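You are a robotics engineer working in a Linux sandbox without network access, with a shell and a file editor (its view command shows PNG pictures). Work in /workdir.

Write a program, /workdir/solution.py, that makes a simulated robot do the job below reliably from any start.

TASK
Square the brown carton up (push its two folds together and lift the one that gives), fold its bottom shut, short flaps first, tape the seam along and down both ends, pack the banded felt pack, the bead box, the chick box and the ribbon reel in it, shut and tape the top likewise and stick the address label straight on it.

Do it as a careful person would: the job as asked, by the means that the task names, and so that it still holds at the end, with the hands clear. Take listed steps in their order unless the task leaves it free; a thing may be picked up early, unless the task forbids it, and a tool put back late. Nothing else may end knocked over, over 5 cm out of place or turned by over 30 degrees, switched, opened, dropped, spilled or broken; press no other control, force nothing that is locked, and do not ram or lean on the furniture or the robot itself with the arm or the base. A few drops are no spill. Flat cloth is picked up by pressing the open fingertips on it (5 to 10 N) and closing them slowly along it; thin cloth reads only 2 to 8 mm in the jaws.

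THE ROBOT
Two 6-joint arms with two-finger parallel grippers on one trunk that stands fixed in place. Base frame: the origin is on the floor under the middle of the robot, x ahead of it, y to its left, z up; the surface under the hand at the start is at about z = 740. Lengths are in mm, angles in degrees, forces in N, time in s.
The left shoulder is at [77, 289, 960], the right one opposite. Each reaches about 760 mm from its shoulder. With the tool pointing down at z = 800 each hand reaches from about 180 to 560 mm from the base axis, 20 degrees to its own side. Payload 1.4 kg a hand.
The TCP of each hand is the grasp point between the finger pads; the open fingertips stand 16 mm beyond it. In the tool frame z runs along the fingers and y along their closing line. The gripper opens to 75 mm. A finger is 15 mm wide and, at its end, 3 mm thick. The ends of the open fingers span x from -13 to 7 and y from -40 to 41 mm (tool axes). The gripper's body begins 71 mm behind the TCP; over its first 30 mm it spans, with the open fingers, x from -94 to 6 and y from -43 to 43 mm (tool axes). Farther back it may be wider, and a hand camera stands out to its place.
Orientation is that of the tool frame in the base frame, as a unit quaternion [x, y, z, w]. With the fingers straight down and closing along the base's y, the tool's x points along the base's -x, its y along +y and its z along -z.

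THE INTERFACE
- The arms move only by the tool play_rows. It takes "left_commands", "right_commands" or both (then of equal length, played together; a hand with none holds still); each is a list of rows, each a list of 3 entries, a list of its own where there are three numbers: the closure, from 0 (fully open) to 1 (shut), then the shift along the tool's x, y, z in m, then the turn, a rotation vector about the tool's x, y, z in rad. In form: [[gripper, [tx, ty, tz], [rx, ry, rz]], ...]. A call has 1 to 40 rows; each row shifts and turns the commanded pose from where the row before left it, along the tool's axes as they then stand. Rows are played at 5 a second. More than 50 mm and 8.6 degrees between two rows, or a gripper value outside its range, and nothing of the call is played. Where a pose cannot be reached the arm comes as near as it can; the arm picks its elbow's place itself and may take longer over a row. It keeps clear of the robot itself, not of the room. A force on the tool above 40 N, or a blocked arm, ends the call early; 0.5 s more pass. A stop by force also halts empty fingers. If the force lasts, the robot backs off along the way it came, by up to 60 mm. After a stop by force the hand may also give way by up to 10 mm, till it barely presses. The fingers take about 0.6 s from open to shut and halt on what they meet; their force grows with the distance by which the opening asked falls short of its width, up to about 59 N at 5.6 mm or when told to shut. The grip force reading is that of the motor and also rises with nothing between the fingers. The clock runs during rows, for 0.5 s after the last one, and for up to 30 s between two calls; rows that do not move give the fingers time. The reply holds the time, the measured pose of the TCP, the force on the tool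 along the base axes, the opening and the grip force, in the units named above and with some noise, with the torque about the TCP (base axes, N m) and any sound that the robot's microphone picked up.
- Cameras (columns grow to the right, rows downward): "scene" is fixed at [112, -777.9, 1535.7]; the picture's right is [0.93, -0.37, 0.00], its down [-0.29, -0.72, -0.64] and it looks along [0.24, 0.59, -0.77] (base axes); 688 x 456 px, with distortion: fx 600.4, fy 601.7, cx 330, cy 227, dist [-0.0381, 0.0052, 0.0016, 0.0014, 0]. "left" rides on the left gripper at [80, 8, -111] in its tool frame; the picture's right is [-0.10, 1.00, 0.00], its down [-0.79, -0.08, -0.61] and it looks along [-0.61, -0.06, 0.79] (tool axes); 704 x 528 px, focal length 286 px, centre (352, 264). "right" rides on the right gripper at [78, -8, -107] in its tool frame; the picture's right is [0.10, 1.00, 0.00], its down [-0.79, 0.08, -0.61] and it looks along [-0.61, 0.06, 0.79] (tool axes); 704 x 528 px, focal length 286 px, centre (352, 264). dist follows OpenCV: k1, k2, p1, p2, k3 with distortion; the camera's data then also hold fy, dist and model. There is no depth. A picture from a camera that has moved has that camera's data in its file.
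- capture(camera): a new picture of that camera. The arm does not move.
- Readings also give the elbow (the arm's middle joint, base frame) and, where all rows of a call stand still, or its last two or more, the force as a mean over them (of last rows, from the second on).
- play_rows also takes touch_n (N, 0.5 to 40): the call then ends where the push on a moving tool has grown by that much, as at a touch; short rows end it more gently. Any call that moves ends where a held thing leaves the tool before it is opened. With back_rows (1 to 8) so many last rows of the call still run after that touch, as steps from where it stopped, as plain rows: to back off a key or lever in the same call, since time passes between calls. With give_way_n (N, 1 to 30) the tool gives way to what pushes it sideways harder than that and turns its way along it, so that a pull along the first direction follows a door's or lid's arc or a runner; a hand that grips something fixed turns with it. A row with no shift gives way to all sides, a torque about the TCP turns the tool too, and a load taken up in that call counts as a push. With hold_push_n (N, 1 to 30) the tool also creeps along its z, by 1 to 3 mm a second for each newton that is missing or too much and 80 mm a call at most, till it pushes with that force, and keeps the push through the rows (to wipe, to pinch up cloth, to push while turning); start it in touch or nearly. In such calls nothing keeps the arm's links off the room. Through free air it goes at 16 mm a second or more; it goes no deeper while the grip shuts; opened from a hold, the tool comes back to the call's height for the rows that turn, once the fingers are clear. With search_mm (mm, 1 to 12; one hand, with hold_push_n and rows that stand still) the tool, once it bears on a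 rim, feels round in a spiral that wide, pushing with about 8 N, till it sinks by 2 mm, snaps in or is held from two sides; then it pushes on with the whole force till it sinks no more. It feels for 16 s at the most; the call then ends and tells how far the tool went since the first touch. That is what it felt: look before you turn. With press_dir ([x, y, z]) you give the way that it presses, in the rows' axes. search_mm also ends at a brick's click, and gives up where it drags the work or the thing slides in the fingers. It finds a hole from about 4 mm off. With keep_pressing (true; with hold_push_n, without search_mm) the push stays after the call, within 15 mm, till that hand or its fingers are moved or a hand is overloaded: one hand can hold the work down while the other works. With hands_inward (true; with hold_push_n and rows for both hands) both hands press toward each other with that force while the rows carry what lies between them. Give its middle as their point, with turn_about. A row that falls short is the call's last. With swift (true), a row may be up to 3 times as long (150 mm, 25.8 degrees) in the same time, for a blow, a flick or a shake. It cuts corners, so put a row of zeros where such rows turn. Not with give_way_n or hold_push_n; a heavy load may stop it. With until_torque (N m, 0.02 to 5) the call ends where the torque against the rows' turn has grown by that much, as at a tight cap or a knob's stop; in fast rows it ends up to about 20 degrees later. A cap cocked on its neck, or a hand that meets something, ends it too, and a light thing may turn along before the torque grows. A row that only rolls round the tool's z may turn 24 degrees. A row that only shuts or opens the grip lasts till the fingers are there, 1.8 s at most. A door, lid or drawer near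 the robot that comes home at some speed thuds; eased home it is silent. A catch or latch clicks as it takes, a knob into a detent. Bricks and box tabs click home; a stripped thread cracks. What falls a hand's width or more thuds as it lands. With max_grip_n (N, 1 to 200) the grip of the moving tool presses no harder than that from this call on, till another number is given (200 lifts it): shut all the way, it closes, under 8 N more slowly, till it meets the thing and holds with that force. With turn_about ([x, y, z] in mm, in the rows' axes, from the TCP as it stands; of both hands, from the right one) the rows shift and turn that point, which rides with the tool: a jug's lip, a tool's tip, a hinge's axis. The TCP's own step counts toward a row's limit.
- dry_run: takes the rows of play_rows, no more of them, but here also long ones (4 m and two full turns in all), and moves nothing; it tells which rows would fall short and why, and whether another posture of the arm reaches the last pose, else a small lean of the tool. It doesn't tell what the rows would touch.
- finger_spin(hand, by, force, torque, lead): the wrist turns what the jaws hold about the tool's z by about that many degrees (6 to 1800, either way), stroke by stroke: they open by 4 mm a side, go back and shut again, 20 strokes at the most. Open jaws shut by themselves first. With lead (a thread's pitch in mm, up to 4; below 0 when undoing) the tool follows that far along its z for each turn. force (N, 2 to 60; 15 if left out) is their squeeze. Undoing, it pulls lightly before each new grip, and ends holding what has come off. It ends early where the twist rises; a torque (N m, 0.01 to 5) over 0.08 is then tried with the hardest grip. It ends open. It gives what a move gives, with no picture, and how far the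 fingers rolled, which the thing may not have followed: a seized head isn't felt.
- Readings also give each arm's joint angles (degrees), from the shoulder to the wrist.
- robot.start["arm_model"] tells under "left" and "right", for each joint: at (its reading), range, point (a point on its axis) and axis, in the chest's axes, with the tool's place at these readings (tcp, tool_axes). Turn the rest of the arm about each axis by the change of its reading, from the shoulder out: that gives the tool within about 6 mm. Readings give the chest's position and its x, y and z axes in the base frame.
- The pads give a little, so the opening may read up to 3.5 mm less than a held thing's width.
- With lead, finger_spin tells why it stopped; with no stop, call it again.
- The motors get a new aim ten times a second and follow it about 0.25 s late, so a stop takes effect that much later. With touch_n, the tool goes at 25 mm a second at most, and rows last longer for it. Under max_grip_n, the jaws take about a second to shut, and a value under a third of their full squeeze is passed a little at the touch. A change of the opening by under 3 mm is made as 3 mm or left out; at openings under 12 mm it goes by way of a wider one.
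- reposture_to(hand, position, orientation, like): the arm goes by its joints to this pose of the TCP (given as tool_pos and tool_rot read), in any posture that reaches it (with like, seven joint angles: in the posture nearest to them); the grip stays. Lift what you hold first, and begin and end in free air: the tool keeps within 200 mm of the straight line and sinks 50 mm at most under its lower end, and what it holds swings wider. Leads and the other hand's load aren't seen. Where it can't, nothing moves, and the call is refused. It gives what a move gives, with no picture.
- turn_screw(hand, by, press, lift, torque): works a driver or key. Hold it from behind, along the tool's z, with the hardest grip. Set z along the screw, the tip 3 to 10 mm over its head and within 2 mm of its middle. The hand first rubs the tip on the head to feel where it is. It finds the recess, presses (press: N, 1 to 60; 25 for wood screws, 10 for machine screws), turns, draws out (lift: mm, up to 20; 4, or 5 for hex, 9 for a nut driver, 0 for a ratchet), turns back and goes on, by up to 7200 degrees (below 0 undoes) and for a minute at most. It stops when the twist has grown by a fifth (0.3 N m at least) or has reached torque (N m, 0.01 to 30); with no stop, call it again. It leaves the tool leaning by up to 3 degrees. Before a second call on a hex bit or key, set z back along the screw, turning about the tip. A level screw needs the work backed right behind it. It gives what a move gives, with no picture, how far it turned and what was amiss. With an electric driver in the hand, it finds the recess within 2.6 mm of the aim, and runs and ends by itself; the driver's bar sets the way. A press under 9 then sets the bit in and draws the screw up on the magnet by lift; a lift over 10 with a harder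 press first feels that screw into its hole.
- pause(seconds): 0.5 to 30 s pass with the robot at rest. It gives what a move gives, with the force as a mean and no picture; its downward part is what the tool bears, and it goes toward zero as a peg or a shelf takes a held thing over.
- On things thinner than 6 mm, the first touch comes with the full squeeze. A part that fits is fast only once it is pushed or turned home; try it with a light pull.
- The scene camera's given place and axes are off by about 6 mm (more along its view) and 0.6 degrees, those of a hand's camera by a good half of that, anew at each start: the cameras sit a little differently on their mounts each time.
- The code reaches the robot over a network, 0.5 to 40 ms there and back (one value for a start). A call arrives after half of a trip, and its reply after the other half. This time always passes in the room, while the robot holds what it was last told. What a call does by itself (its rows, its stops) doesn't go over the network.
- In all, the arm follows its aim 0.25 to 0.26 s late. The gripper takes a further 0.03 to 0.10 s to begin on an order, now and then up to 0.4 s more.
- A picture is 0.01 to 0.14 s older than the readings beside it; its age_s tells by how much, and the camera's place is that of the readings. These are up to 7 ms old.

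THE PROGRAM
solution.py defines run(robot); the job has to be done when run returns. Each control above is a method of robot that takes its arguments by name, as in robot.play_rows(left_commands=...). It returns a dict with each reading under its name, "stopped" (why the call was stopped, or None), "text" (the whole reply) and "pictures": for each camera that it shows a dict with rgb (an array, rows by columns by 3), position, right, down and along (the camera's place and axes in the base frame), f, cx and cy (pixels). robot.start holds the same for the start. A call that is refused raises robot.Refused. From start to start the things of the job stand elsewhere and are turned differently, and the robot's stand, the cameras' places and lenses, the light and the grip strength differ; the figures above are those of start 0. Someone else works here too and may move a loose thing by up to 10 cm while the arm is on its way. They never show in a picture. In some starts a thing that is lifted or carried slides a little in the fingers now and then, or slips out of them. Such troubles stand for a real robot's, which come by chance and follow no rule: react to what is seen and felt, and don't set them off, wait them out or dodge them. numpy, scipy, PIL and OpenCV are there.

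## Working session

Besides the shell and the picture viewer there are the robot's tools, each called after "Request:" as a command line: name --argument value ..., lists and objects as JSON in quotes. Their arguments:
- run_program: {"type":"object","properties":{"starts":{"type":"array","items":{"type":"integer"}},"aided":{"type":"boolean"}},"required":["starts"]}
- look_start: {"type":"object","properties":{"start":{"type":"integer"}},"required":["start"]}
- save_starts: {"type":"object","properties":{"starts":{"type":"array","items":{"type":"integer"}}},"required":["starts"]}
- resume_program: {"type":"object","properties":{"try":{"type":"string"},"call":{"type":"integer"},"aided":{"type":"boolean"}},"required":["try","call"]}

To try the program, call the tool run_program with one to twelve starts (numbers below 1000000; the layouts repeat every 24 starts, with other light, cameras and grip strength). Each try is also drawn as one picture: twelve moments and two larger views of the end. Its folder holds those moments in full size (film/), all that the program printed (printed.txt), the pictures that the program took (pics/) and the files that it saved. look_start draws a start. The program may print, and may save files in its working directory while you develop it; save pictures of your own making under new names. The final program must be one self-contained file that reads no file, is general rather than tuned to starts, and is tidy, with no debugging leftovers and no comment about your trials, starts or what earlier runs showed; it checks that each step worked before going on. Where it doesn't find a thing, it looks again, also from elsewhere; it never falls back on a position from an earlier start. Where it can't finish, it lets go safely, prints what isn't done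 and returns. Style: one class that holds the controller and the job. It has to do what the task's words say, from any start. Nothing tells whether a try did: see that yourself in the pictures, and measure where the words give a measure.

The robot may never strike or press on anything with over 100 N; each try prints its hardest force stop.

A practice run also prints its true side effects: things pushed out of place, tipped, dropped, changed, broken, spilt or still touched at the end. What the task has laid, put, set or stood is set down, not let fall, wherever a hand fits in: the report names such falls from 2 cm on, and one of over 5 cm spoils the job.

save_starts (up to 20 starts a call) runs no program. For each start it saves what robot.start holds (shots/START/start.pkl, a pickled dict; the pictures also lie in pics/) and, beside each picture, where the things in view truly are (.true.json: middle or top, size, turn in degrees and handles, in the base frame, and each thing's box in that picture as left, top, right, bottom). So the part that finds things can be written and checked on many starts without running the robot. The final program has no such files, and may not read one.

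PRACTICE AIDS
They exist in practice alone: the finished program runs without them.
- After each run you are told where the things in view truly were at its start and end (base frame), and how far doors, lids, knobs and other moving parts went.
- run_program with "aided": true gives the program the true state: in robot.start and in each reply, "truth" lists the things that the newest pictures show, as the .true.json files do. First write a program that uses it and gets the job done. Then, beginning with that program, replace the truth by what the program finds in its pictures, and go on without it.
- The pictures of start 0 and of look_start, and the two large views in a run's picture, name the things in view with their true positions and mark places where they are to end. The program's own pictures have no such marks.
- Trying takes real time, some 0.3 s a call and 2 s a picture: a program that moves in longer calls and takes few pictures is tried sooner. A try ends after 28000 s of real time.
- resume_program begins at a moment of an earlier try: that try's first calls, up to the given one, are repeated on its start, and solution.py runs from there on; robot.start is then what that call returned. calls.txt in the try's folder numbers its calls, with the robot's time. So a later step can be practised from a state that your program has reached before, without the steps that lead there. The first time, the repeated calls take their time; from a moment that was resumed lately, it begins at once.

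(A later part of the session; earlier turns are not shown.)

```bash
cd /workdir; grep -n "SHIFTS\|^TURNS\|^GATES\|_MATCH\|^MAP" src/28_sight.py | cut -c1-200; sed -n '/^def carton_model/,/^def /p;/^def rigid_model/,/^def /p' src/28_sight.py | head -50; sed -n '/    def mask/,/    def outline/p' src/28_sight.py; grep -n "COLOURS" -A8 src/28_sight.py | head -14
```

```text
12:TURNS = {"flat carton": range(-180, 0, 10), "gun": range(-180, 180, 8), "feeder": range(-130, -49, 10), "ribbon reel": (0,),
14:FAIR_MATCH, GOOD_MATCH, SURE_MATCH = 0.5, 0.8, 0.93
15:SHIFTS = [70 * heading(deg) for deg in range(0, 360, 60)] + [25 * Z, -25 * Z]
16:GATES = (24, 16, 10, 6, 4, 2.5, 1.5, 1.5)
18:MAP_STEP = 4.0
19:MAP = np.stack(np.meshgrid(np.arange(60, 760, MAP_STEP), np.arange(-740, 460, MAP_STEP), TABLE, indexing="ij"), -1)[:, :, 0]
def rigid_model(name, place, spread=(30, 30, 20)):
    """What fit needs to know of a thing that keeps its shape."""
    blocks = looks(name)
    return dict(colour=name.replace("flat ", ""), shape=lambda p: placed(blocks, *on_table(p)), guess=vec(*place), spread=vec(*spread))


def footprint(block):
def carton_model(box, angles):
    """What fit needs to know of the opened carton; its angles are its skew and those of its upper and lower flaps."""
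    centre, axes = box
    loose = np.r_[1 if min(angles[1:5]) > 85 or min(angles[5:]) > 85 else 10, np.where(angles[1:] > 85, 0.01, 5 + angles[1:] / 4)]
    return dict(colour="carton", guess=np.r_[centre[:2], 0, angles], spread=np.r_[25, 25, 12, loose],
                shape=lambda p: placed(panels(p[3], p[4:8], p[8:]), vec(*p[:2], centre[2]), turn(Z, p[2]) @ axes))


def ray_gaps(origins, directions, blocks):
    def mask(self, colour):
        first, last, pale, strong, bright = COLOURS[colour]
        mask = ((self.hue - first) % 360 < last - first) & (pale < self.saturation) & (self.saturation < strong)
        return cv2.morphologyEx(np.uint8(mask & (0.07 < self.value) & (self.value < bright)), cv2.MORPH_OPEN, np.ones((3, 3)))

    def patches(self, colour):
        """The mask of a colour, with printed fields and other gaps filled in."""
        mask = self.mask(colour)
        for contour in cv2.findContours(cv2.morphologyEx(mask, cv2.MORPH_CLOSE, np.ones((5, 5))), cv2.RETR_EXTERNAL, cv2.CHAIN_APPROX_SIMPLE)[0]:
            cv2.fillConvexPoly(mask, cv2.convexHull(contour), 1)
        return mask

    def hidden(self):
        """Where the picture shows the robot's dark parts."""
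        return np.uint8((self.value < 0.52) & (self.saturation < 0.14))

    @staticmethod
    def sample(image, pixels):
        pixels = np.float32(pixels)
        return cv2.remap(np.float32(image), pixels[..., 0], pixels[..., 1], cv2.INTER_LINEAR, borderValue=(np.nan,) * 3)

    def rays(self, pixels):
        return unit(np.column_stack([(pixels - self.middle) / self.focal, np.ones(len(pixels))]))

    def outline(self, colour):
4:COLOURS = {"carton": (22, 40, 0.27, 0.8, 2), "gun": (-10, 12, 0.42, 1, 2), "feeder": (200, 225, 0.09, 0.32, 0.62),
5-           "felt pack": (312, 348, 0.2, 0.6, 2), "bead box": (205, 222, 0.4, 1, 2), "chick box": (40, 60, 0.5, 1, 2),
6-           "ribbon reel": (115, 160, 0.3, 1, 2)}
7-FEEDER, LABEL, LABEL_PLACE = vec(59.5, 54.2, 35.6), vec(38, 57, 0.1), vec(0, -30, 75)
8-# The panels of the flat carton: middle, slope, half length and half width.
9-FLAT = ((0, 0, 1.9, 0, 112, 48), (0, 0, 1.9, 0, 106.5, 124.4), (-36, 0, 7.9, 2, 76, 45), (-35, 0, 7.9, 2, 71.3, 121.2),
10-        (151, 0, 10.6, 0, 111, 48), (150, 0, 10.6, 0, 106.7, 124.4), (186, 0, 4.4, 2, 76, 45), (185, 0, 4.4, 2, 71.3, 121.2))
11-OPEN_TIPS = np.array([(5.5, -39.1, 15), (5.5, 39.1, 15)], float)
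12-TURNS = {"flat carton": range(-180, 0, 10), "gun": range(-180, 180, 8), "feeder": range(-130, -49, 10), "ribbon reel": (0,),
--
159:        first, last, pale, strong, bright = COLOURS[colour]
160-        mask = ((self.hue - first) % 360 < last - first) & (pale < self.saturation) & (self.saturation < strong)
161-        return cv2.morphologyEx(np.uint8(mask & (0.07 < self.value) & (self.value < bright)), cv2.MORPH_OPEN, np.ones((3, 3)))
162-
```

```bash
cd /workdir; cat > /tmp/e.py <<'E'
import sys; sys.path.insert(0,'/workdir')
from ed import *
sub(70,'''        """The hand's camera has to show the gun as it did when the jaws had shut on it."""
        sight = self.view("right").mask("gun")
        if (sight & self.gun_sight).sum() < 0.8 * (sight | self.gun_sight).sum():''','''        """The hand's camera has to show the gun as it did when the jaws had shut on it, but for what a glare may hide."""
        sight = self.view("right").mask("gun")
        less, more = sorted((sight.sum(), self.gun_sight.sum()))
        if (sight & self.gun_sight).sum() < max(0.85 * less, 0.5 * more):''')
cut(70,'        for along, push in ((98, 7), (104, 4), (117, 1)):','        whole =','''        for along, push, ease in ((98, 7, 1), (104, 4, 0.8), (117, 1, 0.6), (119, 1, 1), (121, 1, 1), (123, 1, 1), (125, 1, 1)):
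            lane["force"][0] *= ease
            miss = self.roll(lane, along, ON_TOP, -52, -Z, push, feel=False)
            if miss[2] > 6 or along - miss[0] > 113:
                break
        lane["force"][2], lane["shift"][2] = 0, min(lane["shift"][2], 0)
        self.roll(lane, ON_WALL + 2, 50, -52, -X, 0, feel=False)
        for push in (2, 1, 0, 0):
            if self.roll(lane, ON_WALL, 44, -52, -X, push, feel=False)[2] > -7:
                break
        for height, push in ((41, 5), (27, 5.5), (14, 5.5)):
            self.roll(lane, ON_WALL, height, -52, -X, push)
''')
sub(20,'''    """A knot at which the shut fingertips push a flap from above, where the arm is stiffest."""
    axes = ATTITUDES[ATTITUDES[:, 2, 2] < -cos(55)]
    knot = press_knot(*on_flap(box, name, deg, radius), force, blocks, axes)
    return {**knot, "dislike": 5 * (1 + axes[:, 2, 2])}''','''    """A knot at which the shut fingertips push a flap from above, and a little toward its crease, lest they slip off its edge."""
    axes = ATTITUDES[ATTITUDES[:, 2, 2] < -cos(55)]
    knot = press_knot(*on_flap(box, name, deg, radius), force, blocks, axes)
    inward = sin(deg) * crease(box, name)[1] - cos(deg) * Z
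    return {**knot, "force": knot["force"] + 0.25 * force * cos(deg) * inward, "dislike": 5 * (1 + axes[:, 2, 2])}''')
cut(60,'        steps = ((-22, 58, 0)','        ways = self.approach_flaps("fold the long','''        steps = ((-22, 56, 0), (-6, 56, 0), (5, 55, 2), (13, 55, 4), (21, 55, 5.5), (30, 55, 5.5), (40, 55, 5.5),
                 (50, 55, 5.5), (62, 54, 5.5), (75, 53, 5.5), (88, 50, 6), (62, 57, 0), (35, 61, 0), (10, 70, 0))

        def knots(hand):
            name, others = {"left": "far", "right": "near"}[hand], self.surroundings("carton")
            return [fold_knot(self.box, name, deg, min(radius, 70 - 8 * self.attempt) if force else radius, force,
                              others + open_carton(self.box, dict(zip(FLAPS, (90, 90, max(deg, 0), max(deg, 0))))))
                    for deg, radius, force in steps]

''')
sub(60,'min(radius, 70 - 8 * self.attempt) if force else radius','radius - min(4 * self.attempt, 10) * (force > 0)')
sub(80,'(-10, 0, 10) if slanted','range(-20, 21, 10) if slanted','np.where(half[0] > half[1], 4, -1)','np.where(half[0] > half[1], 9, 2)',
'''        squeeze, give = (9, 18) if name == "felt pack" else (20, 8)
        if not -give < self.jaws(hand, 0, max_grip_n=squeeze) - 2 * half[1] < 4:''','''        squeeze, least = (9, 2 * half[1] - 18) if name == "felt pack" else (20, 2 * half[2] - 4)
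        if not least < self.jaws(hand, 0, max_grip_n=squeeze) < 2 * half[1] + 4:''',
'''        self.hold(hand, name, (point, held), np''','''        self.way_back = way
        self.hold(hand, name, (point, held), np''')
cut(80,'    def set_down(','        self.arrive({hand: {**way','''    def set_down(self, hand, places):
        """Set a held thing down at the first of some places that the hand can reach, else where it was taken."""
        name, grip = self.held[hand]
        ways = ((self.plan_set(hand, name, grip, place), place) for place in places)
        way, place = next((pair for pair in ways if pair[0]), (self.way_back, self.places[name]))
''')
sub(30,'self.gun_in_hand = self.gun_sight = None','self.gun_in_hand = self.gun_sight = self.way_back = None')
sub(38,'''            self.achieve(f"move the {name} out of the way", lambda: self.move_thing(name, self.free_places(name, zones, STORE)),
                         lambda: self.gap([name], zones) >= 8)''','''            self.achieve(f"move the {name} out of the way", lambda: self.move_thing(
                name, chain(self.free_places(name, zones, STORE), self.free_places(name, [], STORE))), lambda: self.gap([name], zones) >= 8)''')
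sub(35,'''    def spot(self, views, name):''','''    def find_opened(self, views, model):
        """Search for the opened carton round its place, and where the most of its colour shows."""
        share = cv2.blur(self.from_above(views, [view.patches("carton") for view in views], HALF_HEIGHT), (41, 41))
        shift = (MAP[np.unravel_index(share.argmax(), share.shape)] - self.box[0]) * (1 - Z)
        return self.best_fit(views, model, SHIFTS + [shift + deg * Z for deg in (0, -30, 30)])

    def spot(self, views, name):''','self.best_fit(views, model, SHIFTS) if name == "carton"','self.find_opened(views, model) if name == "carton"')
E
python3 /tmp/e.py; cat > /tmp/a.py <<'E'
import sys,re; sys.path.insert(0,'/workdir')
from per import *
def V(d,c,g):
    D=pickle.load(open(d+'/v%03d.pkl'%c,'rb')); return View(D['hand'],D['q'],D['pic'],g.white[D['hand']])
for k in (17,18,19,21,22,23):
    d='/workdir/runs/105_start%d'%k; L=[l.split() for l in open(d+'/log.txt') if 'gun iou' in l]; out=[]
    for l in L[:4]:
        c=int(l[0]); g=Dev(None,None,at=(105,c,k)); m=V(d,c,g).mask('gun'); r=g.gun_sight; out.append('%.2f/%.2f'%((m&r).sum()/min(m.sum(),r.sum()),(m&r).sum()/max(m.sum(),r.sum())))
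    sh=[ '%.2f'%((np.roll(m,s,0)&m).sum()/m.sum()) for s in (10,20,30,45)]
    print(k,out,sh)
d='/workdir/runs/105_start22'; cs=sorted(int(os.path.basename(f)[1:4]) for f in glob.glob(d+'/v*.pkl') if int(os.path.basename(f)[1:4])>556); print(cs)
g=Dev(None,None,at=(105,cs[0],22)); g.expect(g.box,(90,90,90,90),(90,90,90,90))
for vs in (cs[:2],cs[2:4],cs[4:]): print(g.spot([V(d,c,g) for c in vs],'carton'))
g=Dev(None,None,at=(105,397,18))
for h in SIDE: w=g.plan_pick(h,'bead box',g.places['bead box'],MOST_LEAN); print(h,w and (w['cost'],f2(g.pose(h,w['q'][2])[1][:,2])))
E
python3 /tmp/a.py | cut -c1-250
```

```text
17 ['0.98/0.94', '0.96/0.88', '0.97/0.96', '0.96/0.90'] ['0.91', '0.83', '0.75', '0.64']
18 ['0.99/0.99', '0.96/0.95', '0.99/0.99', '0.96/0.94'] ['0.91', '0.83', '0.75', '0.63']
19 ['0.98/0.92', '0.96/0.75', '0.97/0.92', '0.95/0.73'] ['0.91', '0.83', '0.75', '0.63']
21 ['0.99/0.99', '0.98/0.96', '0.99/0.99', '0.98/0.96'] ['0.91', '0.83', '0.75', '0.63']
22 ['0.99/0.99', '0.98/0.96', '1.00/0.98', '0.97/0.93'] ['0.91', '0.83', '0.75', '0.63']
23 ['0.99/0.99', '0.97/0.96', '0.99/0.99', '0.97/0.96'] ['0.91', '0.82', '0.74', '0.62']
[565, 566, 568, 569, 572, 574, 576, 578, 580, 582, 584, 586, 589, 591, 593, 595, 597, 599, 601, 603, 605]
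565 1076.9    fit carton 2 x1 0.35 [364 -79 -17 -0 90 90 90 90 90 90 90 90] d [-71 24 -17]
565 1076.9    fit carton 2 x11 0.56 [336 -39 -17 0 90 90 90 90 90 90 90 90] d [-99 65 -17]
(np.float64(0.5587761674718197), array([ 3.36199518e+02, -3.88311707e+01, -1.66434106e+01,  1.37061404e-02,
        9.00000000e+01,  9.00000000e+01,  9.00000000e+01,  9.00000000e+01,
        9.00000000e+01,  9.00000000e+01,  9.00000000e+01,  9.00000000e+01]))
565 1076.9    fit carton 2 x1 0.17 [400 -122 -15 0 90 90 90 90 90 90 90 90] d [-36 -19 -15]
565 1076.9    fit carton 2 x11 0.98 [300 15 -17 0 90 90 90 90 90 90 90 90] d [-135 119 -17]
(np.float64(0.9818840579710144), array([ 3.00452193e+02,  1.49455993e+01, -1.65566040e+01,  2.71946742e-01,
        9.00000000e+01,  9.00000000e+01,  9.00000000e+01,  9.00000000e+01,
        9.00000000e+01,  9.00000000e+01,  9.00000000e+01,  9.00000000e+01]))
565 1076.9    fit carton 17 x1 0.21 [402 -103 -5 -1 90 90 90 90 90 90 90 90] d [-33 0 -5]
565 1076.9    fit carton 17 x11 0.93 [300 15 -16 -0 90 90 90 90 90 90 90 90] d [-136 119 -16]
(np.float64(0.93293663449254), array([ 2.99621465e+02,  1.49326275e+01, -1.61949508e+01, -2.43633974e-01,
        9.00000000e+01,  9.00000000e+01,  9.00000000e+01,  9.00000000e+01,
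        9.00000000e+01,  9.00000000e+01,  9.00000000e+01,  9.00000000e+01]))
left None
right None
```

```bash
cd /workdir; cat > /tmp/e.py <<'E'
import sys; sys.path.insert(0,'/workdir')
from ed import *
cut(80,'    def move_thing(','    def set_down(','''    def picker(self, name, place):
        """The hand that takes a thing best at a place, if either can."""
        (hand, way), = self.best_hand(lambda hand: self.plan_pick(hand, name, place, MOST_LEAN)).items()
        return way and hand

    def draw_clear(self, name):
        """Press on a thing that the jaws can't get at, and draw it to where they can."""

        def planner(hand):
            (centre, _, half), start = self.blocks[name], self.places[name]
            goals = (vec(*place[:2], start[2]) for place in islice(self.free_places(name, [], start), 0, 200, 4))
            goal = next((goal for goal in goals if self.picker(name, goal)), start)
            blocks, tools = self.surroundings(name), ATTITUDES[ATTITUDES[:, 2, 2] < -cos(55)]
            steps = ((0, 60, 0), (0, 4, 0), (0, 0, 5), (0.5, 0, 5), (1, 0, 5), (1, 4, 0), (1, 60, 0))
            return self.plan(hand, [press_knot(centre + share * (goal - start) + (half[2] + height) * Z, Z, force, blocks, tools)
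                                    for share, height, force in steps], TIP, 0, PARKED, touching=True)

        self.follow(self.approach(name, lambda: self.best_hand(planner)), range(1, 7))
        self.locate(name)

    def move_thing(self, name, places):
        """Take a thing to the first of some places that the hand can reach."""
        hand = self.picker(name, self.places[name])
        if not hand:
            return self.draw_clear(name)
        self.pick(hand, name, MOST_LEAN)
        self.set_down(hand, places)

''')
sub(10,'import chain','import chain, islice')
E
python3 /tmp/e.py; cat > /tmp/a.py <<'E'
import sys,re; sys.path.insert(0,'/workdir')
from x3 import *
g=Dev(None,None,at=(105,397,18)); loud(g); t=time.time(); g.watch=1
g.draw_clear('bead box'); print(time.time()-t, f0(g.pose('left',None,TIP)[0]), f0(g.pose('right',None,TIP)[0]))
g=Dev(None,None,at=(105,49,15)); loud(g); t=time.time()
old=g.note
def note(n,p): print('note',n,f0(p)); old(n,p)
g.note=note
g.make_room(); print(time.time()-t)
E
python3 /tmp/a.py | cut -c1-200; head -12 src/10_geometry.py
```

```text
   right cost 1.1 margin 20 z [-0.20 0.10 -0.97] [-0.20 0.10 -0.97] x [-0.98 -0.05 0.20] [-0.98 -0.05 0.20] steps [0 0 0 0 0 0]
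   right cost 1.1 margin 20 z [-0.20 0.10 -0.97] [-0.20 0.10 -0.97] x [-0.98 -0.05 0.20] [-0.98 -0.05 0.20] steps [0 0 0 0 0 0]
k6 [-0 0 -0][-0 -0 0] 400 784.0 BOX [412 -274 790] az168  fbf:90 ftf:1 ltf:1 rbf:90 rw:88
   left cost 2.2 margin 14 z [-0.16 -0.41 -0.90] [-0.16 -0.41 -0.90] x [-0.83 0.55 -0.11] [-0.83 0.55 -0.11] steps []
   right cost 4.2 margin 51 z [0.05 0.43 -0.90] [0.05 0.43 -0.90] x [-0.79 -0.53 -0.30] [-0.79 -0.53 -0.30] steps []
3.7973849773406982 [215 255 930] [173 69 927]
   right cost 10.3 margin 21 z [0.34 -0.04 -0.94] [0.34 -0.04 -0.94] x [-0.93 0.10 -0.34] [-0.93 0.10 -0.34] steps [0 0]
   right cost 10.3 margin 21 z [0.34 -0.04 -0.94] [0.34 -0.04 -0.94] x [-0.93 0.10 -0.34] [-0.93 0.10 -0.34] steps [0 0]
   right cost 0.5 margin 43 z [0.34 -0.00 -0.94] [0.34 -0.00 -0.94] x [-0.94 -0.00 -0.34] [-0.94 -0.00 -0.34] steps [0 0]
note chick box [578 -130 174]
note chick box [365 40 0]
   left cost 0.5 margin 26 z [-0.00 0.00 -1.00] [-0.00 0.00 -1.00] x [-1.00 -0.00 0.00] [-1.00 -0.00 0.00] steps [0 0]
   left cost 0.5 margin 26 z [-0.00 0.00 -1.00] [-0.00 0.00 -1.00] x [-1.00 -0.00 0.00] [-1.00 -0.00 0.00] steps [0 0]
   left cost 0.5 margin 19 z [-0.00 0.00 -1.00] [-0.00 0.00 -1.00] x [-1.00 -0.00 0.00] [-1.00 -0.00 0.00] steps [0 0]
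note chick box [365 40 0]
note chick box [485 190 0]
   right cost 0.5 margin 17 z [-0.00 -0.00 -1.00] [-0.00 -0.00 -1.00] x [-0.99 -0.14 0.00] [-0.99 -0.14 0.00] steps [0 0]
   right cost 0.5 margin 17 z [-0.00 -0.00 -1.00] [-0.00 -0.00 -1.00] x [-0.99 -0.14 0.00] [-0.99 -0.14 0.00] steps [0 0]
   right cost 0.4 margin 22 z [-0.00 -0.00 -1.00] [-0.00 -0.00 -1.00] x [-1.00 0.00 0.00] [-1.00 0.00 0.00] steps [0 0]
note bead box [434 -50 188]
note bead box [365 25 0]
   right cost 0.5 margin 21 z [-0.00 -0.00 -1.00] [-0.00 -0.00 -1.00] x [-1.00 0.00 0.00] [-1.00 0.00 0.00] steps [0 0]
   right cost 0.5 margin 21 z [-0.00 -0.00 -1.00] [-0.00 -0.00 -1.00] x [-1.00 0.00 0.00] [-1.00 0.00 0.00] steps [0 0]
   right cost 0.4 margin 22 z [-0.00 -0.00 -1.00] [-0.00 -0.00 -1.00] x [-1.00 0.00 0.00] [-1.00 0.00 0.00] steps [0 0]
note bead box [365 25 0]
note bead box [365 25 0]
   right cost 0.5 margin 21 z [-0.00 -0.00 -1.00] [-0.00 -0.00 -1.00] x [-1.00 0.00 0.00] [-1.00 0.00 0.00] steps [0 0]
   right cost 0.5 margin 21 z [-0.00 -0.00 -1.00] [-0.00 -0.00 -1.00] x [-1.00 0.00 0.00] [-1.00 0.00 0.00] steps [0 0]
   right cost 0.4 margin 22 z [-0.00 -0.00 -1.00] [-0.00 -0.00 -1.00] x [-1.00 0.00 0.00] [-1.00 0.00 0.00] steps [0 0]
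note bead box [365 25 0]
note bead box [365 25 0]
   right cost 0.5 margin 21 z [-0.00 -0.00 -1.00] [-0.00 -0.00 -1.00] x [-1.00 0.00 0.00] [-1.00 0.00 0.00] steps [0 0]
   right cost 0.5 margin 21 z [-0.00 -0.00 -1.00] [-0.00 -0.00 -1.00] x [-1.00 0.00 0.00] [-1.00 0.00 0.00] steps [0 0]
   right cost 0.4 margin 22 z [-0.00 -0.00 -1.00] [-0.00 -0.00 -1.00] x [-1.00 0.00 0.00] [-1.00 0.00 0.00] steps [0 0]
note bead box [365 25 0]
note bead box [365 25 0]
   right cost 0.5 margin 21 z [-0.00 -0.00 -1.00] [-0.00 -0.00 -1.00] x [-1.00 0.00 0.00] [-1.00 0.00 0.00] steps [0 0]
   right cost 0.5 margin 21 z [-0.00 -0.00 -1.00] [-0.00 -0.00 -1.00] x [-1.00 0.00 0.00] [-1.00 0.00 0.00] steps [0 0]
   right cost 0.4 margin 22 z [-0.00 -0.00 -1.00] [-0.00 -0.00 -1.00] x [-1.00 0.00 0.00] [-1.00 0.00 0.00] steps [0 0]
note bead box [365 25 0]
note bead box [365 25 0]
"""Square up a flat carton, tape its bottom, pack it, tape its top and label it.

Lengths are in mm, angles in degrees and forces in N, all in the base frame.
"""
import re
from contextlib import suppress
from itertools import chain, islice

import cv2
import numpy as np
from scipy.spatial.transform import Rotation
Traceback (most recent call last):
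  File "/tmp/a.py", line 9, in <module>
    g.make_room(); print(time.time()-t)
    ~~~~~~~~~~~^^
  File "/workdir/core.py", line 1359, in make_room
    self.tidy(self.work_zones(self.work) + self.flat_zones(goal))
    ~~~~~~~~~^^^^^^^^^^^^^^^^^^^^^^^^^^^^^^^^^^^^^^^^^^^^^^^^^^^^
  File "/workdir/core.py", line 1325, in tidy
    self.achieve(f"move the {name} out of the way", lambda: self.move_thing(
    ~~~~~~~~~~~~^^^^^^^^^^^^^^^^^^^^^^^^^^^^^^^^^^^^^^^^^^^^^^^^^^^^^^^^^^^^
  File "/workdir/core.py", line 2188, in achieve
    raise Trouble(f"{ATTEMPTS} attempts to {what} have failed")
dev.Trouble: 5 attempts to move the bead box out of the way have failed
```

```bash
cd /workdir; cat > /tmp/e.py <<'E'
import sys; sys.path.insert(0,'/workdir')
from ed import *
cut(80,'    def picker(','    def draw_clear(','''    def pickers(self, name, place):
        """The ways of those hands that can take a thing at a place nearly as well as either, the best first."""
        ways = {hand: self.plan_pick(hand, name, place, MOST_LEAN) for hand in SIDE}
        hands = sorted(filter(ways.get, SIDE), key=lambda hand: ways[hand]["cost"])
        return {hand: ways[hand] for hand in hands if ways[hand]["cost"] < ways[hands[0]]["cost"] + 6 + 10 * self.attempt}

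''')
sub(80,'self.picker(name, goal)','self.pickers(name, goal)')
cut(80,'    def move_thing(','    def set_down(','''    def move_thing(self, name, places):
        """Take a thing to the first of some places that a hand can bring it to."""
        grips = {hand: self.grip_on(hand, name, way["q"][2]) for hand, way in self.pickers(name, self.places[name]).items()}
        if not grips:
            return self.draw_clear(name)
        for place in places:
            for hand, grip in grips.items():
                if self.plan_set(hand, name, grip, place):
                    self.pick(hand, name, MOST_LEAN)
                    return self.set_down(hand, chain([place], places))
        raise NoWay(f"there is no room for the {name}")

''')
sub(80,'''    def pick(self, hand, name, lean):''','''    def grip_on(self, hand, name, q):
        """The pose that a thing takes in the tool's frame when the jaws shut on it at these joint angles."""
        position, tool = self.pose(hand, q)
        return tool.T @ (self.blocks[name][0] - position) * vec(1, 0, 1), frame(tool[2] * vec(1, 0, 1), X + 0.01 * Z)

    def pick(self, hand, name, lean):''',
'''        centre, axes, half = self.blocks[name]
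        self.follow({hand: way}, [1], mm=15)
        self.settle(hand, way["q"][2])
        position, tool = self.pose(hand)
''','''        self.follow({hand: way}, [1], mm=15)
        self.settle(hand, way["q"][2])
        half, (point, held) = GOODS[name], self.grip_on(hand, name, self.angles(hand))
''','''        point, held = tool.T @ (centre - position) * vec(1, 0, 1), frame(tool[2] * vec(1, 0, 1), X + 0.01 * Z)
        balls = filled(half)
        self.way_back = way
''','''        balls, self.way_back = filled(half), way
''','blocks=self.surroundings("table"))','blocks=self.surroundings("table", name))','2 * half[1] + 14, self.angles(OTHER[hand]), rigid','2 * half[1] + 14, PARKED, rigid',
'''        self.arrive({hand: {**way, "opening": 0}})''','''        self.park(OTHER[hand])
        self.arrive({hand: {**way, "opening": 0}})''')
E
python3 /tmp/e.py; cat > /tmp/a.py <<'E'
import sys,re; sys.path.insert(0,'/workdir')
from x3 import *
g=Dev(None,None,at=(105,49,15)); t=time.time()
old=g.note
def note(n,p): print('note',n,f0(p),'%.0f'%(time.time()-t)); old(n,p)
g.note=note
g.make_room(); print(time.time()-t)
E
python3 /tmp/a.py | cut -c1-200; cat /tmp/m1.py; ls st | head -40 | tr '\n' ' '
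```

```text
note chick box [578 -130 174] 3
note chick box [365 40 0] 3
note chick box [365 40 0] 4
note chick box [485 190 0] 4
note bead box [434 -50 188] 5
note bead box [365 25 0] 5
note bead box [365 25 0] 6
note bead box [575 295 -90] 6
note flat carton [410 -140 -90] 8
8.5144202709198
import sys; sys.path.insert(0,'/workdir')
from x3 import *
import dev
for k in map(int,sys.argv[1:]):
    g=Blind(k); L=[]; g.say=lambda *a:L.append(a); acts=[]
    def wrap(n,info):
        f=getattr(g,n)
        def w(*a): 
            r=f(*a); acts.append(info(*a)); return r
        setattr(g,n,w)
    wrap('move_thing',lambda n,p:n.split()[0]+f0(g.places[n])); wrap('note',lambda n,p:'flat'+f0(p) if n=='flat carton' else '')
    t=time.time()
    try: go(g); r='OK'
    except Exception as e: r='FAIL after step %s: %s %s'%(L[-1][1] if L else None,e,[f.name for f in traceback.extract_tb(e.__traceback__)][2:7])
    print(k,r,'W',g.work,' '.join(a for a in acts if a),'t %.0f cpu %.0f'%(g.reading['t'],time.time()-t))
lay13.pk lay14.pk lay15.pk lay16.pk lay17.pk lay18.pk lay19.pk lay20.pk lay21.pk lay22.pk lay23.pk src_2300 
```

```bash
cd /workdir; python3 tp.py 105 18 204 219 | cut -c1-110; grep -B3 -A2 "missed the felt" runs/105_start18/log.txt | cut -c1-140; python3 slips.py 105 2>/dev/null | grep -A12 start18 | head -14 | cut -c1-200
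```

```text
204 412 roller [-114 -4 56] tau-2 lean-1 F [1 1 5] m37 L [9 -1 43] [-1 0 -14] w21.8  
205 413 roller [-111 2 59] tau-1 lean-0 F [-0 0 4] m39 L [9 -1 43] [-1 0 -14] w21.8  
206 414 roller [-112 1 60] tau-2 lean0 F [-1 1 5] m40 L [9 -1 43] [-1 0 -14] w21.8  
207 415 roller [-103 1 63] tau-2 lean0 F [-1 0 5] m41 L [9 -1 43] [-1 0 -14] w21.8  
208 416 roller [-100 -0 61] tau-2 lean-0 F [-1 1 5] m42 L [9 -1 43] [-1 0 -14] w21.8  
209 417 roller [-99 1 60] tau-2 lean-0 F [-1 1 3] m42 L [9 -1 43] [-1 0 -14] w21.8  
210 418 roller [-98 2 57] tau-3 lean0 F [-0 0 0] m43 L [9 -0 43] [-1 0 -14] w21.8 rip 
211 420 roller [-94 1 56] tau-4 lean-0 F [0 -0 -3] m45 L [9 -0 43] [-1 0 -14] w21.8  
212 421 roller [-86 -0 56] tau-4 lean-0 F [1 -0 -4] m46 L [9 -0 43] [-1 0 -14] w21.8  
213 424 roller [-86 -0 56] tau-4 lean-0 F [1 -0 -4] m46 L [56 1 103] [1 -0 1] w21.8  
214 427 roller [-86 -0 56] tau-4 lean-0 F [1 -0 -4] m46 L [366 -351 166] [0 0 -0] w21.8  
215 430 roller [-43 -2 56] tau-10 lean-0 F [0 -0 -4] m54 L [366 -352 166] [0 0 -0] w21.8 rip 
216 432 roller [-21 -1 56] tau-21 lean-0 F [1 0 -3] m50 L [366 -352 166] [0 0 -0] w21.8 snap, rip 
217 434 roller [9 1 56] tau-32 lean-0 F [1 0 -4] m42 L [366 -351 166] [0 0 -0] w21.8 rip 
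218 436 roller [38 -2 56] tau-41 lean-1 F [1 0 -3] m37 L [366 -351 167] [-0 0 -0] w21.8 rip 
219 438 roller [70 -1 56] tau-50 lean-0 F [0 -1 -4] m35 L [367 -351 166] [-0 0 -0] w21.8 rip 
 49  86.4    fit gun 1 x1 0.92 [529 -548 44] d [4 -1 -1]
 49  86.4 == step 1 turn the tape gun to the hand cpu 1
 52  95.2    fit felt pack 1 x1 0.97 [357 59 94] d [0 -1 0]
Trouble while trying to move the felt pack out of the way: the fingers missed the felt pack.
 64 111.9    fit carton 2 x1 0.99 [374 -202 -84] d [0 -1 0]
 67 116.7    fit felt pack 1 x1 -0.01 [357 59 94] d [0 0 0]
ns/105_start18 
  l 79 felt 41.9/8 
  l 119 flap 2.7/57 
  r 183 gun 21.8/57 
  r 254 gun 21.8/57 
  r 326 flap 2.7/57 
  l 341 felt 43.4/6 
  r 356 felt 43.9/6 
  l 377 bead 47.0/17
ns/105_start19 
  l 58 bead 44.0/17 
  l 98 flap 2.6/58 
  r 162 gun 21.8/58 
```

```bash
cd /workdir; cp drv_all.py solution.py; (python3 /tmp/m1.py 15 & python3 /tmp/m1.py 20; wait) 2>&1 | cut -c1-400
```

```text
20 OK W [ 445. -130.] flat[437 -280 -91] bead[380 130 -60] chick[485 250 0] flat[410 -140 -90] felt[400 -40 30] chick[400 -40 5] t 812 cpu 45
15 OK W [ 445. -100.] flat[510 -320 -101] chick[365 40 0] chick[485 190 0] bead[365 25 0] bead[575 295 -90] flat[410 -140 -90] felt[400 -40 -20] bead[400 -40 5] chick[400 -40 5] t 861 cpu 49
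```

Request:
run_program --starts '[15,16,19,20,21,22,48,49,50,52,53,54]' --aided true

```text
start 15: the program ran to its end; ended at 1034 s after 575 calls; force stops 0; side effects: post beads on the floor; post beads was dropped, not set down; picture: runs/107_start15/film.png
truly, at the start (base frame, mm): brown carton middle [504.0, -326.0, 742.0], turned -101.0 degrees; banded felt pack middle [522.0, 56.0, 753.0], turned 160.0 degrees; brown carton inside top [463.0, -317.0, 818.0], turned -101.0 degrees; bead box middle [429.0, -54.0, 754.0], turned 8.0 degrees; chick box middle [573.0, -135.0, 757.0], turned 174.0 degrees; ribbon reel middle [362.0, 141.0, 752.0], turned 72.0 degrees; address label middle [652.0, 41.0, 815.0], turned -103.0 degrees; brown carton left bottom flap middle [430.0, -275.0, 748.0], turned to 0.0 degrees (shut 90.0, open 0.0); brown carton front bottom flap middle [419.0, -308.0, 742.0], turned to 0.0 degrees (shut 90.0, open 0.0); brown carton back bottom flap middle [390.0, -455.0, 751.0], turned to 0.0 degrees (shut 90.0, open 0.0); brown carton left wall middle [511.0, -291.0, 748.0], turned to 2.0 degrees (shut 90.0, open 0.0); brown carton back wall middle [474.0, -472.0, 751.0], turned to 178.0 degrees (shut 90.0, open 0.0); brown carton left top flap middle [592.0, -307.0, 748.0], turned to 0.0 degrees (shut 90.0, open 0.0); brown carton front top flap middle [589.0, -343.0, 742.0], turned to 0.0 degrees (shut 90.0, open 0.0); brown carton back top flap middle [559.0, -490.0, 751.0], turned to 0.0 degrees (shut 90.0, open 0.0)
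truly, at the end (base frame, mm): brown carton middle [397.0, -345.0, 790.0], turned 168.0 degrees; banded felt pack middle [417.0, -233.0, 760.0], turned 168.0 degrees; bead box middle [580.0, 286.0, 14.0], turned 82.0 degrees; chick box middle [484.0, 188.0, 757.0], turned -180.0 degrees; ribbon reel middle [362.0, 141.0, 752.0], turned 72.0 degrees; address label middle [652.0, 41.0, 815.0], turned -103.0 degrees; brown carton back top flap middle [424.0, -194.0, 876.0], turned to 1.0 degrees (shut 90.0, open 0.0); brown carton front top flap middle [397.0, -344.0, 876.0], turned to 0.5 degrees (shut 90.0, open 0.0); brown carton right top flap middle [302.0, -245.0, 872.0], turned to 0.3 degrees (shut 90.0, open 0.0); brown carton back wall middle [424.0, -194.0, 790.0], turned to 92.4 degrees (shut 90.0, open 0.0); brown carton left top flap middle [519.0, -293.0, 872.0], turned to 0.9 degrees (shut 90.0, open 0.0); brown carton right wall middle [301.0, -245.0, 790.0], turned to 87.6 degrees (shut 90.0, open 0.0); brown carton left wall middle [520.0, -293.0, 790.0], turned to 87.6 degrees (shut 90.0, open 0.0); brown carton front bottom flap middle [405.0, -308.0, 742.0], turned to 90.3 degrees (shut 90.0, open 0.0); brown carton right bottom flap middle [339.0, -252.0, 746.0], turned to 90.0 degrees (shut 90.0, open 0.0); brown carton left bottom flap middle [482.0, -286.0, 746.0], turned to 90.0 degrees (shut 90.0, open 0.0)
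truly, parts that move: brown carton left bottom flap turns from 90 (shut) to 0 (open) degrees: 0 at the start, -0.5 to 151.1 on the way, 90 at the end; brown carton front bottom flap turns from 90 (shut) to 0 (open) degrees: 0 at the start, -1.1 to 90.4 on the way, 90.3 at the end; brown carton back bottom flap turns from 90 (shut) to 0 (open) degrees: 0 at the start, -19.7 to 90.3 on the way, 90.2 at the end; brown carton left wall turns from 90 (shut) to 0 (open) degrees: 2 at the start, 2 to 135 on the way, 87.6 at the end; brown carton back wall turns from 90 (shut) to 0 (open) degrees: 178 at the start, 45 to 178 on the way, 92.4 at the end; brown carton left top flap turns from 90 (shut) to 0 (open) degrees: 0 at the start, -13 to 1.3 on the way, 0.9 at the end; brown carton front top flap turns from 90 (shut) to 0 (open) degrees: 0 at the start, -1.2 to 1.7 on the way, 0.5 at the end; brown carton back top flap turns from 90 (shut) to 0 (open) degrees: 0 at the start, 0 to 3.1 on the way, 1 at the end

start 16: the program ran to its end; ended at 595 s after 282 calls; force stops 0; side effects: none; picture: runs/107_start16/film.png
truly, at the start (base frame, mm): brown carton middle [491.0, -267.0, 742.0], turned -20.0 degrees; banded felt pack middle [532.0, 167.0, 753.0], turned -68.0 degrees; brown carton inside top [477.0, -307.0, 818.0], turned -20.0 degrees; bead box middle [384.0, -63.0, 754.0], turned 158.0 degrees; chick box middle [454.0, 33.0, 757.0], turned -11.0 degrees; ribbon reel middle [377.0, 174.0, 752.0], turned 122.0 degrees; address label middle [656.0, 50.0, 815.0], turned -117.0 degrees; brown carton left wall middle [458.0, -256.0, 748.0], turned to 2.0 degrees (shut 90.0, open 0.0); brown carton left bottom flap middle [430.0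, -333.0, 748.0], turned to 0.0 degrees (shut 90.0, open 0.0); brown carton left top flap middle [485.0, -178.0, 748.0], turned to 0.0 degrees (shut 90.0, open 0.0); brown carton front bottom flap middle [462.0, -349.0, 742.0], turned to 0.0 degrees (shut 90.0, open 0.0); brown carton front top flap middle [520.0, -186.0, 742.0], turned to 0.0 degrees (shut 90.0, open 0.0); brown carton back wall middle [632.0, -318.0, 751.0], turned to 178.0 degrees (shut 90.0, open 0.0); brown carton back bottom flap middle [603.0, -399.0, 751.0], turned to 0.0 degrees (shut 90.0, open 0.0); brown carton back top flap middle [661.0, -236.0, 751.0], turned to 0.0 degrees (shut 90.0, open 0.0); brown carton right top flap middle [693.0, -252.0, 744.0], turned to -0.0 degrees (shut 90.0, open 0.0)
truly, at the end (base frame, mm): brown carton middle [341.0, -218.0, 864.0], turned -39.0 degrees; banded felt pack middle [532.0, 167.0, 753.0], turned -68.0 degrees; brown carton inside top [389.0, -159.0, 906.0], turned -39.0 degrees; bead box middle [357.0, 87.0, 754.0], turned -179.0 degrees; chick box middle [454.0, 33.0, 757.0], turned -10.0 degrees; ribbon reel middle [377.0, 174.0, 752.0], turned 122.0 degrees; address label middle [656.0, 50.0, 815.0], turned -117.0 degrees; brown carton back bottom flap middle [439.0, -103.0, 950.0], turned to 3.4 degrees (shut 90.0, open 0.0); brown carton front bottom flap middle [358.0, -196.0, 938.0], turned to 47.3 degrees (shut 90.0, open 0.0); brown carton right bottom flap middle [448.0, -206.0, 909.0], turned to 89.4 degrees (shut 90.0, open 0.0); brown carton left bottom flap middle [333.0, -114.0, 909.0], turned to 88.9 degrees (shut 90.0, open 0.0); brown carton back wall middle [441.0, -101.0, 864.0], turned to 91.6 degrees (shut 90.0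, open 0.0); brown carton left wall middle [304.0, -89.0, 864.0], turned to 88.4 degrees (shut 90.0, open 0.0); brown carton right wall middle [478.0, -230.0, 864.0], turned to 88.4 degrees (shut 90.0, open 0.0); brown carton back top flap middle [441.0, -101.0, 778.0], turned to -1.0 degrees (shut 90.0, open 0.0); brown carton front top flap middle [341.0, -218.0, 778.0], turned to 1.1 degrees (shut 90.0, open 0.0)
truly, parts that move: brown carton left wall turns from 90 (shut) to 0 (open) degrees: 2 at the start, 2 to 135 on the way, 88.4 at the end; brown carton left bottom flap turns from 90 (shut) to 0 (open) degrees: 0 at the start, 0 to 146.9 on the way, 88.9 at the end; brown carton left top flap turns from 90 (shut) to 0 (open) degrees: 0 at the start, 0 to 0.4 on the way, 0.3 at the end; brown carton front bottom flap turns from 90 (shut) to 0 (open) degrees: 0 at the start, -2.5 to 89.1 on the way, 47.3 at the end; brown carton front top flap turns from 90 (shut) to 0 (open) degrees: 0 at the start, -0.1 to 5.2 on the way, 1.1 at the end; brown carton back wall turns from 90 (shut) to 0 (open) degrees: 178 at the start, 45 to 178 on the way, 91.6 at the end; brown carton back bottom flap turns from 90 (shut) to 0 (open) degrees: 0 at the start, -16.5 to 16.4 on the way, 3.4 at the end; brown carton back top flap turns from 90 (shut) to 0 (open) degrees: 0 at the start, -1.2 to 2.7 on the way, -1 at the end

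start 19: the program ran to its end; ended at 1057 s after 554 calls; force stops 0; side effects: none; picture: runs/107_start19/film.png
truly, at the start (base frame, mm): brown carton middle [503.0, -85.0, 742.0], turned -94.0 degrees; banded felt pack middle [486.0, 285.0, 753.0], turned -82.0 degrees; brown carton inside top [461.0, -82.0, 818.0], turned -94.0 degrees; bead box middle [377.0, 92.0, 754.0], turned 120.0 degrees; chick box middle [356.0, 211.0, 757.0], turned 140.0 degrees; ribbon reel middle [369.0, 346.0, 752.0], turned 164.0 degrees; address label middle [669.0, 175.0, 815.0], turned -98.0 degrees; brown carton front bottom flap middle [417.0, -79.0, 742.0], turned to 0.0 degrees (shut 90.0, open 0.0); brown carton left bottom flap middle [423.0, -45.0, 748.0], turned to 0.0 degrees (shut 90.0, open 0.0); brown carton back bottom flap middle [408.0, -229.0, 751.0], turned to 0.0 degrees (shut 90.0, open 0.0); brown carton left wall middle [505.0, -50.0, 748.0], turned to 2.0 degrees (shut 90.0, open 0.0); brown carton back wall middle [494.0, -234.0, 751.0], turned to 178.0 degrees (shut 90.0, open 0.0); brown carton left top flap middle [588.0, -55.0, 748.0], turned to 0.0 degrees (shut 90.0, open 0.0); brown carton front top flap middle [589.0, -90.0, 742.0], turned to 0.0 degrees (shut 90.0, open 0.0); brown carton back top flap middle [580.0, -240.0, 751.0], turned to 0.0 degrees (shut 90.0, open 0.0)
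truly, at the end (base frame, mm): brown carton middle [391.0, -172.0, 790.0], turned 140.0 degrees; address label middle [422.0, -135.0, 840.0], turned -130.0 degrees; brown carton front top flap middle [416.0, -143.0, 838.0], turned to 90.2 degrees (shut 90.0, open 0.0); brown carton left top flap middle [495.0, -161.0, 834.0], turned to 89.9 degrees (shut 90.0, open 0.0); red tape gun middle [523.0, -476.0, 769.0], turned 13.0 degrees; brown carton left wall middle [525.0, -184.0, 790.0], turned to 88.1 degrees (shut 90.0, open 0.0); brown carton back top flap middle [462.0, -81.0, 838.0], turned to 90.1 degrees (shut 90.0, open 0.0); brown carton right top flap middle [384.0, -64.0, 834.0], turned to 90.0 degrees (shut 90.0, open 0.0); brown carton right wall middle [354.0, -40.0, 790.0], turned to 88.1 degrees (shut 90.0, open 0.0)
truly, parts that move: brown carton front bottom flap turns from 90 (shut) to 0 (open) degrees: 0 at the start, -2 to 90.3 on the way, 89.9 at the end; brown carton left bottom flap turns from 90 (shut) to 0 (open) degrees: 0 at the start, 0 to 148 on the way, 89.7 at the end; brown carton back bottom flap turns from 90 (shut) to 0 (open) degrees: 0 at the start, -19.8 to 90.3 on the way, 89.9 at the end; brown carton left wall turns from 90 (shut) to 0 (open) degrees: 2 at the start, 2 to 135 on the way, 88.1 at the end; brown carton back wall turns from 90 (shut) to 0 (open) degrees: 178 at the start, 45 to 178 on the way, 91.9 at the end; brown carton left top flap turns from 90 (shut) to 0 (open) degrees: 0 at the start, -13.9 to 143.2 on the way, 89.9 at the end; brown carton front top flap turns from 90 (shut) to 0 (open) degrees: 0 at the start, 0 to 90.3 on the way, 90.2 at the end; brown carton back top flap turns from 90 (shut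) to 0 (open) degrees: 0 at the start, -0.2 to 90.3 on the way, 90.1 at the end

start 20: the program ran to its end; ended at 1076 s after 558 calls; force stops 0; side effects: none; picture: runs/107_start20/film.png
truly, at the start (base frame, mm): banded felt pack middle [460.0, 125.0, 753.0], turned 93.0 degrees; brown carton inside top [392.0, -276.0, 818.0], turned -91.0 degrees; bead box middle [552.0, -117.0, 754.0], turned 131.0 degrees; chick box middle [316.0, 45.0, 757.0], turned -170.0 degrees; ribbon reel middle [279.0, 151.0, 752.0], turned -70.0 degrees; address label middle [588.0, 55.0, 815.0], turned -90.0 degrees; brown carton left bottom flap middle [352.0, -240.0, 748.0], turned to 0.0 degrees (shut 90.0, open 0.0); brown carton front bottom flap middle [348.0, -275.0, 742.0], turned to 0.0 degrees (shut 90.0, open 0.0); brown carton left wall middle [435.0, -241.0, 748.0], turned to 2.0 degrees (shut 90.0, open 0.0); brown carton back bottom flap middle [346.0, -425.0, 751.0], turned to 0.0 degrees (shut 90.0, open 0.0); brown carton left top flap middle [517.0, -242.0, 748.0], turned to 0.0 degrees (shut 90.0, open 0.0); brown carton front top flap middle [520.0, -278.0, 742.0], turned to 0.0 degrees (shut 90.0, open 0.0); brown carton back wall middle [432.0, -426.0, 751.0], turned to 178.0 degrees (shut 90.0, open 0.0); brown carton back top flap middle [519.0, -427.0, 751.0], turned to 0.0 degrees (shut 90.0, open 0.0)
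truly, at the end (base frame, mm): brown carton middle [403.0, -199.0, 790.0], turned 143.0 degrees; address label middle [436.0, -161.0, 840.0], turned -127.0 degrees; brown carton front top flap middle [426.0, -169.0, 838.0], turned to 90.2 degrees (shut 90.0, open 0.0); brown carton left top flap middle [508.0, -183.0, 834.0], turned to 90.2 degrees (shut 90.0, open 0.0); brown carton left wall middle [538.0, -205.0, 790.0], turned to 89.7 degrees (shut 90.0, open 0.0); brown carton right top flap middle [390.0, -93.0, 834.0], turned to 90.1 degrees (shut 90.0, open 0.0); brown carton back top flap middle [472.0, -107.0, 838.0], turned to 89.9 degrees (shut 90.0, open 0.0); red tape gun middle [460.0, -625.0, 769.0], turned 5.0 degrees; brown carton right wall middle [360.0, -70.0, 790.0], turned to 89.7 degrees (shut 90.0, open 0.0); brown carton back wall middle [495.0, -76.0, 790.0], turned to 90.3 degrees (shut 90.0, open 0.0)
truly, parts that move: brown carton left bottom flap turns from 90 (shut) to 0 (open) degrees: 0 at the start, 0 to 147.3 on the way, 89.7 at the end; brown carton front bottom flap turns from 90 (shut) to 0 (open) degrees: 0 at the start, 0 to 90.4 on the way, 89.9 at the end; brown carton left wall turns from 90 (shut) to 0 (open) degrees: 2 at the start, 2 to 135 on the way, 89.7 at the end; brown carton back bottom flap turns from 90 (shut) to 0 (open) degrees: 0 at the start, -17.9 to 90.2 on the way, 89.9 at the end; brown carton left top flap turns from 90 (shut) to 0 (open) degrees: 0 at the start, -12.7 to 148.8 on the way, 90.2 at the end; brown carton front top flap turns from 90 (shut) to 0 (open) degrees: 0 at the start, 0 to 90.3 on the way, 90.2 at the end; brown carton back wall turns from 90 (shut) to 0 (open) degrees: 178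 at the start, 45 to 178 on the way, 90.3 at the end; brown carton back top flap turns from 90 (shut) to 0 (open) degrees: 0 at the start, 0 to 90.1 on the way, 89.9 at the end

start 21: the program ran to its end; ended at 1035 s after 539 calls; force stops 0; side effects: none; picture: runs/107_start21/film.png
truly, at the start (base frame, mm): brown carton middle [395.0, -184.0, 742.0], turned -85.0 degrees; banded felt pack middle [284.0, 87.0, 753.0], turned -11.0 degrees; brown carton inside top [353.0, -188.0, 818.0], turned -85.0 degrees; bead box middle [418.0, 108.0, 754.0], turned -162.0 degrees; chick box middle [385.0, -16.0, 757.0], turned -13.0 degrees; ribbon reel middle [392.0, 219.0, 752.0], turned -72.0 degrees; address label middle [540.0, 106.0, 815.0], turned -83.0 degrees; brown carton left bottom flap middle [310.0, -156.0, 748.0], turned to 0.0 degrees (shut 90.0, open 0.0); brown carton front bottom flap middle [309.0, -192.0, 742.0], turned to 0.0 degrees (shut 90.0, open 0.0); brown carton left wall middle [392.0, -149.0, 748.0], turned to 2.0 degrees (shut 90.0, open 0.0); brown carton back bottom flap middle [322.0, -341.0, 751.0], turned to 0.0 degrees (shut 90.0, open 0.0); brown carton back wall middle [408.0, -333.0, 751.0], turned to 178.0 degrees (shut 90.0, open 0.0); brown carton left top flap middle [474.0, -142.0, 748.0], turned to 0.0 degrees (shut 90.0, open 0.0); brown carton front top flap middle [481.0, -176.0, 742.0], turned to 0.0 degrees (shut 90.0, open 0.0); brown carton right bottom flap middle [329.0, -376.0, 744.0], turned to -0.0 degrees (shut 90.0, open 0.0); brown carton right wall middle [411.0, -368.0, 744.0], turned to 2.0 degrees (shut 90.0, open 0.0)
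truly, at the end (base frame, mm): brown carton middle [399.0, -163.0, 790.0], turned 140.0 degrees; address label middle [435.0, -123.0, 840.0], turned -129.0 degrees; red tape gun middle [391.0, -571.0, 769.0], turned -17.0 degrees; brown carton front top flap middle [424.0, -133.0, 838.0], turned to 90.2 degrees (shut 90.0, open 0.0); brown carton left top flap middle [502.0, -150.0, 834.0], turned to 89.9 degrees (shut 90.0, open 0.0); brown carton left wall middle [532.0, -173.0, 790.0], turned to 87.5 degrees (shut 90.0, open 0.0); brown carton back top flap middle [468.0, -70.0, 838.0], turned to 90.1 degrees (shut 90.0, open 0.0); brown carton right top flap middle [390.0, -53.0, 833.0], turned to 91.5 degrees (shut 90.0, open 0.0)
truly, parts that move: brown carton left bottom flap turns from 90 (shut) to 0 (open) degrees: 0 at the start, 0 to 147.2 on the way, 89.7 at the end; brown carton front bottom flap turns from 90 (shut) to 0 (open) degrees: 0 at the start, -2.3 to 90.3 on the way, 89.9 at the end; brown carton left wall turns from 90 (shut) to 0 (open) degrees: 2 at the start, 2 to 135 on the way, 87.5 at the end; brown carton back bottom flap turns from 90 (shut) to 0 (open) degrees: 0 at the start, -18.2 to 90.2 on the way, 89.9 at the end; brown carton back wall turns from 90 (shut) to 0 (open) degrees: 178 at the start, 45 to 178 on the way, 92.5 at the end; brown carton left top flap turns from 90 (shut) to 0 (open) degrees: 0 at the start, -13.1 to 143.8 on the way, 89.9 at the end; brown carton front top flap turns from 90 (shut) to 0 (open) degrees: 0 at the start, -0.1 to 90.4 on the way, 90.2 at the end; brown carton right bottom flap turns from 90 (shut) to 0 (open) degrees: -0 at the start, -0 to 147.1 on the way, 89.7 at the end

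start 22: the program ran to its end; ended at 819 s after 851 calls; force stops 0; side effects: none; picture: runs/107_start22/film.png
truly, at the start (base frame, mm): brown carton middle [445.0, -317.0, 742.0], turned -95.0 degrees; banded felt pack middle [603.0, -108.0, 753.0], turned -18.0 degrees; brown carton inside top [403.0, -313.0, 818.0], turned -95.0 degrees; bead box middle [342.0, -93.0, 754.0], turned 87.0 degrees; chick box middle [451.0, 205.0, 757.0], turned -143.0 degrees; ribbon reel middle [458.0, 15.0, 752.0], turned 172.0 degrees; address label middle [617.0, 71.0, 815.0], turned -91.0 degrees; brown carton left bottom flap middle [366.0, -275.0, 748.0], turned to 0.0 degrees (shut 90.0, open 0.0); brown carton front bottom flap middle [359.0, -310.0, 742.0], turned to 0.0 degrees (shut 90.0, open 0.0); brown carton left wall middle [448.0, -282.0, 748.0], turned to 2.0 degrees (shut 90.0, open 0.0); brown carton back bottom flap middle [346.0, -459.0, 751.0], turned to 0.0 degrees (shut 90.0, open 0.0); brown carton left top flap middle [530.0, -289.0, 748.0], turned to 0.0 degrees (shut 90.0, open 0.0); brown carton back wall middle [432.0, -466.0, 751.0], turned to 178.0 degrees (shut 90.0, open 0.0); brown carton front top flap middle [531.0, -324.0, 742.0], turned to 0.0 degrees (shut 90.0, open 0.0); brown carton back top flap middle [518.0, -474.0, 751.0], turned to 0.0 degrees (shut 90.0, open 0.0)
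truly, at the end (base frame, mm): brown carton middle [393.0, -167.0, 864.0], turned -40.0 degrees; banded felt pack middle [341.0, 133.0, 753.0], turned 120.0 degrees; brown carton inside top [442.0, -109.0, 906.0], turned -40.0 degrees; bead box middle [480.0, 123.0, 754.0], turned -150.0 degrees; chick box middle [451.0, 205.0, 757.0], turned -143.0 degrees; ribbon reel middle [584.0, 209.0, 752.0], turned 53.0 degrees; address label middle [617.0, 71.0, 815.0], turned -91.0 degrees; brown carton back bottom flap middle [473.0, -73.0, 936.0], turned to 51.9 degrees (shut 90.0, open 0.0); brown carton front bottom flap middle [412.0, -145.0, 936.0], turned to 51.5 degrees (shut 90.0, open 0.0); brown carton left bottom flap middle [386.0, -61.0, 909.0], turned to 88.6 degrees (shut 90.0, open 0.0); brown carton back wall middle [492.0, -50.0, 864.0], turned to 90.2 degrees (shut 90.0, open 0.0); brown carton right bottom flap middle [499.0, -156.0, 910.0], turned to 87.2 degrees (shut 90.0, open 0.0); brown carton left wall middle [357.0, -37.0, 864.0], turned to 89.8 degrees (shut 90.0, open 0.0); brown carton right wall middle [528.0, -180.0, 864.0], turned to 89.8 degrees (shut 90.0, open 0.0); brown carton back top flap middle [492.0, -50.0, 778.0], turned to 1.3 degrees (shut 90.0, open 0.0); brown carton left top flap middle [357.0, -37.0, 782.0], turned to -0.0 degrees (shut 90.0, open 0.0)
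truly, parts that move: brown carton left bottom flap turns from 90 (shut) to 0 (open) degrees: 0 at the start, -1 to 146.1 on the way, 88.6 at the end; brown carton front bottom flap turns from 90 (shut) to 0 (open) degrees: 0 at the start, 0 to 90.3 on the way, 51.5 at the end; brown carton left wall turns from 90 (shut) to 0 (open) degrees: 2 at the start, 2 to 135 on the way, 89.8 at the end; brown carton back bottom flap turns from 90 (shut) to 0 (open) degrees: 0 at the start, -19.1 to 90.1 on the way, 51.9 at the end; brown carton left top flap turns from 90 (shut) to 0 (open) degrees: 0 at the start, 0 to 0 on the way, -0 at the end; brown carton back wall turns from 90 (shut) to 0 (open) degrees: 178 at the start, 45 to 178 on the way, 90.2 at the end; brown carton front top flap turns from 90 (shut) to 0 (open) degrees: 0 at the start, -0.8 to 2.3 on the way, 0.9 at the end; brown carton back top flap turns from 90 (shut) to 0 (open) degrees: 0 at the start, 0 to 8.3 on the way, 1.3 at the end

start 48: the program ran to its end; ended at 1107 s after 588 calls; force stops 0; side effects: none; picture: runs/107_start48/film.png
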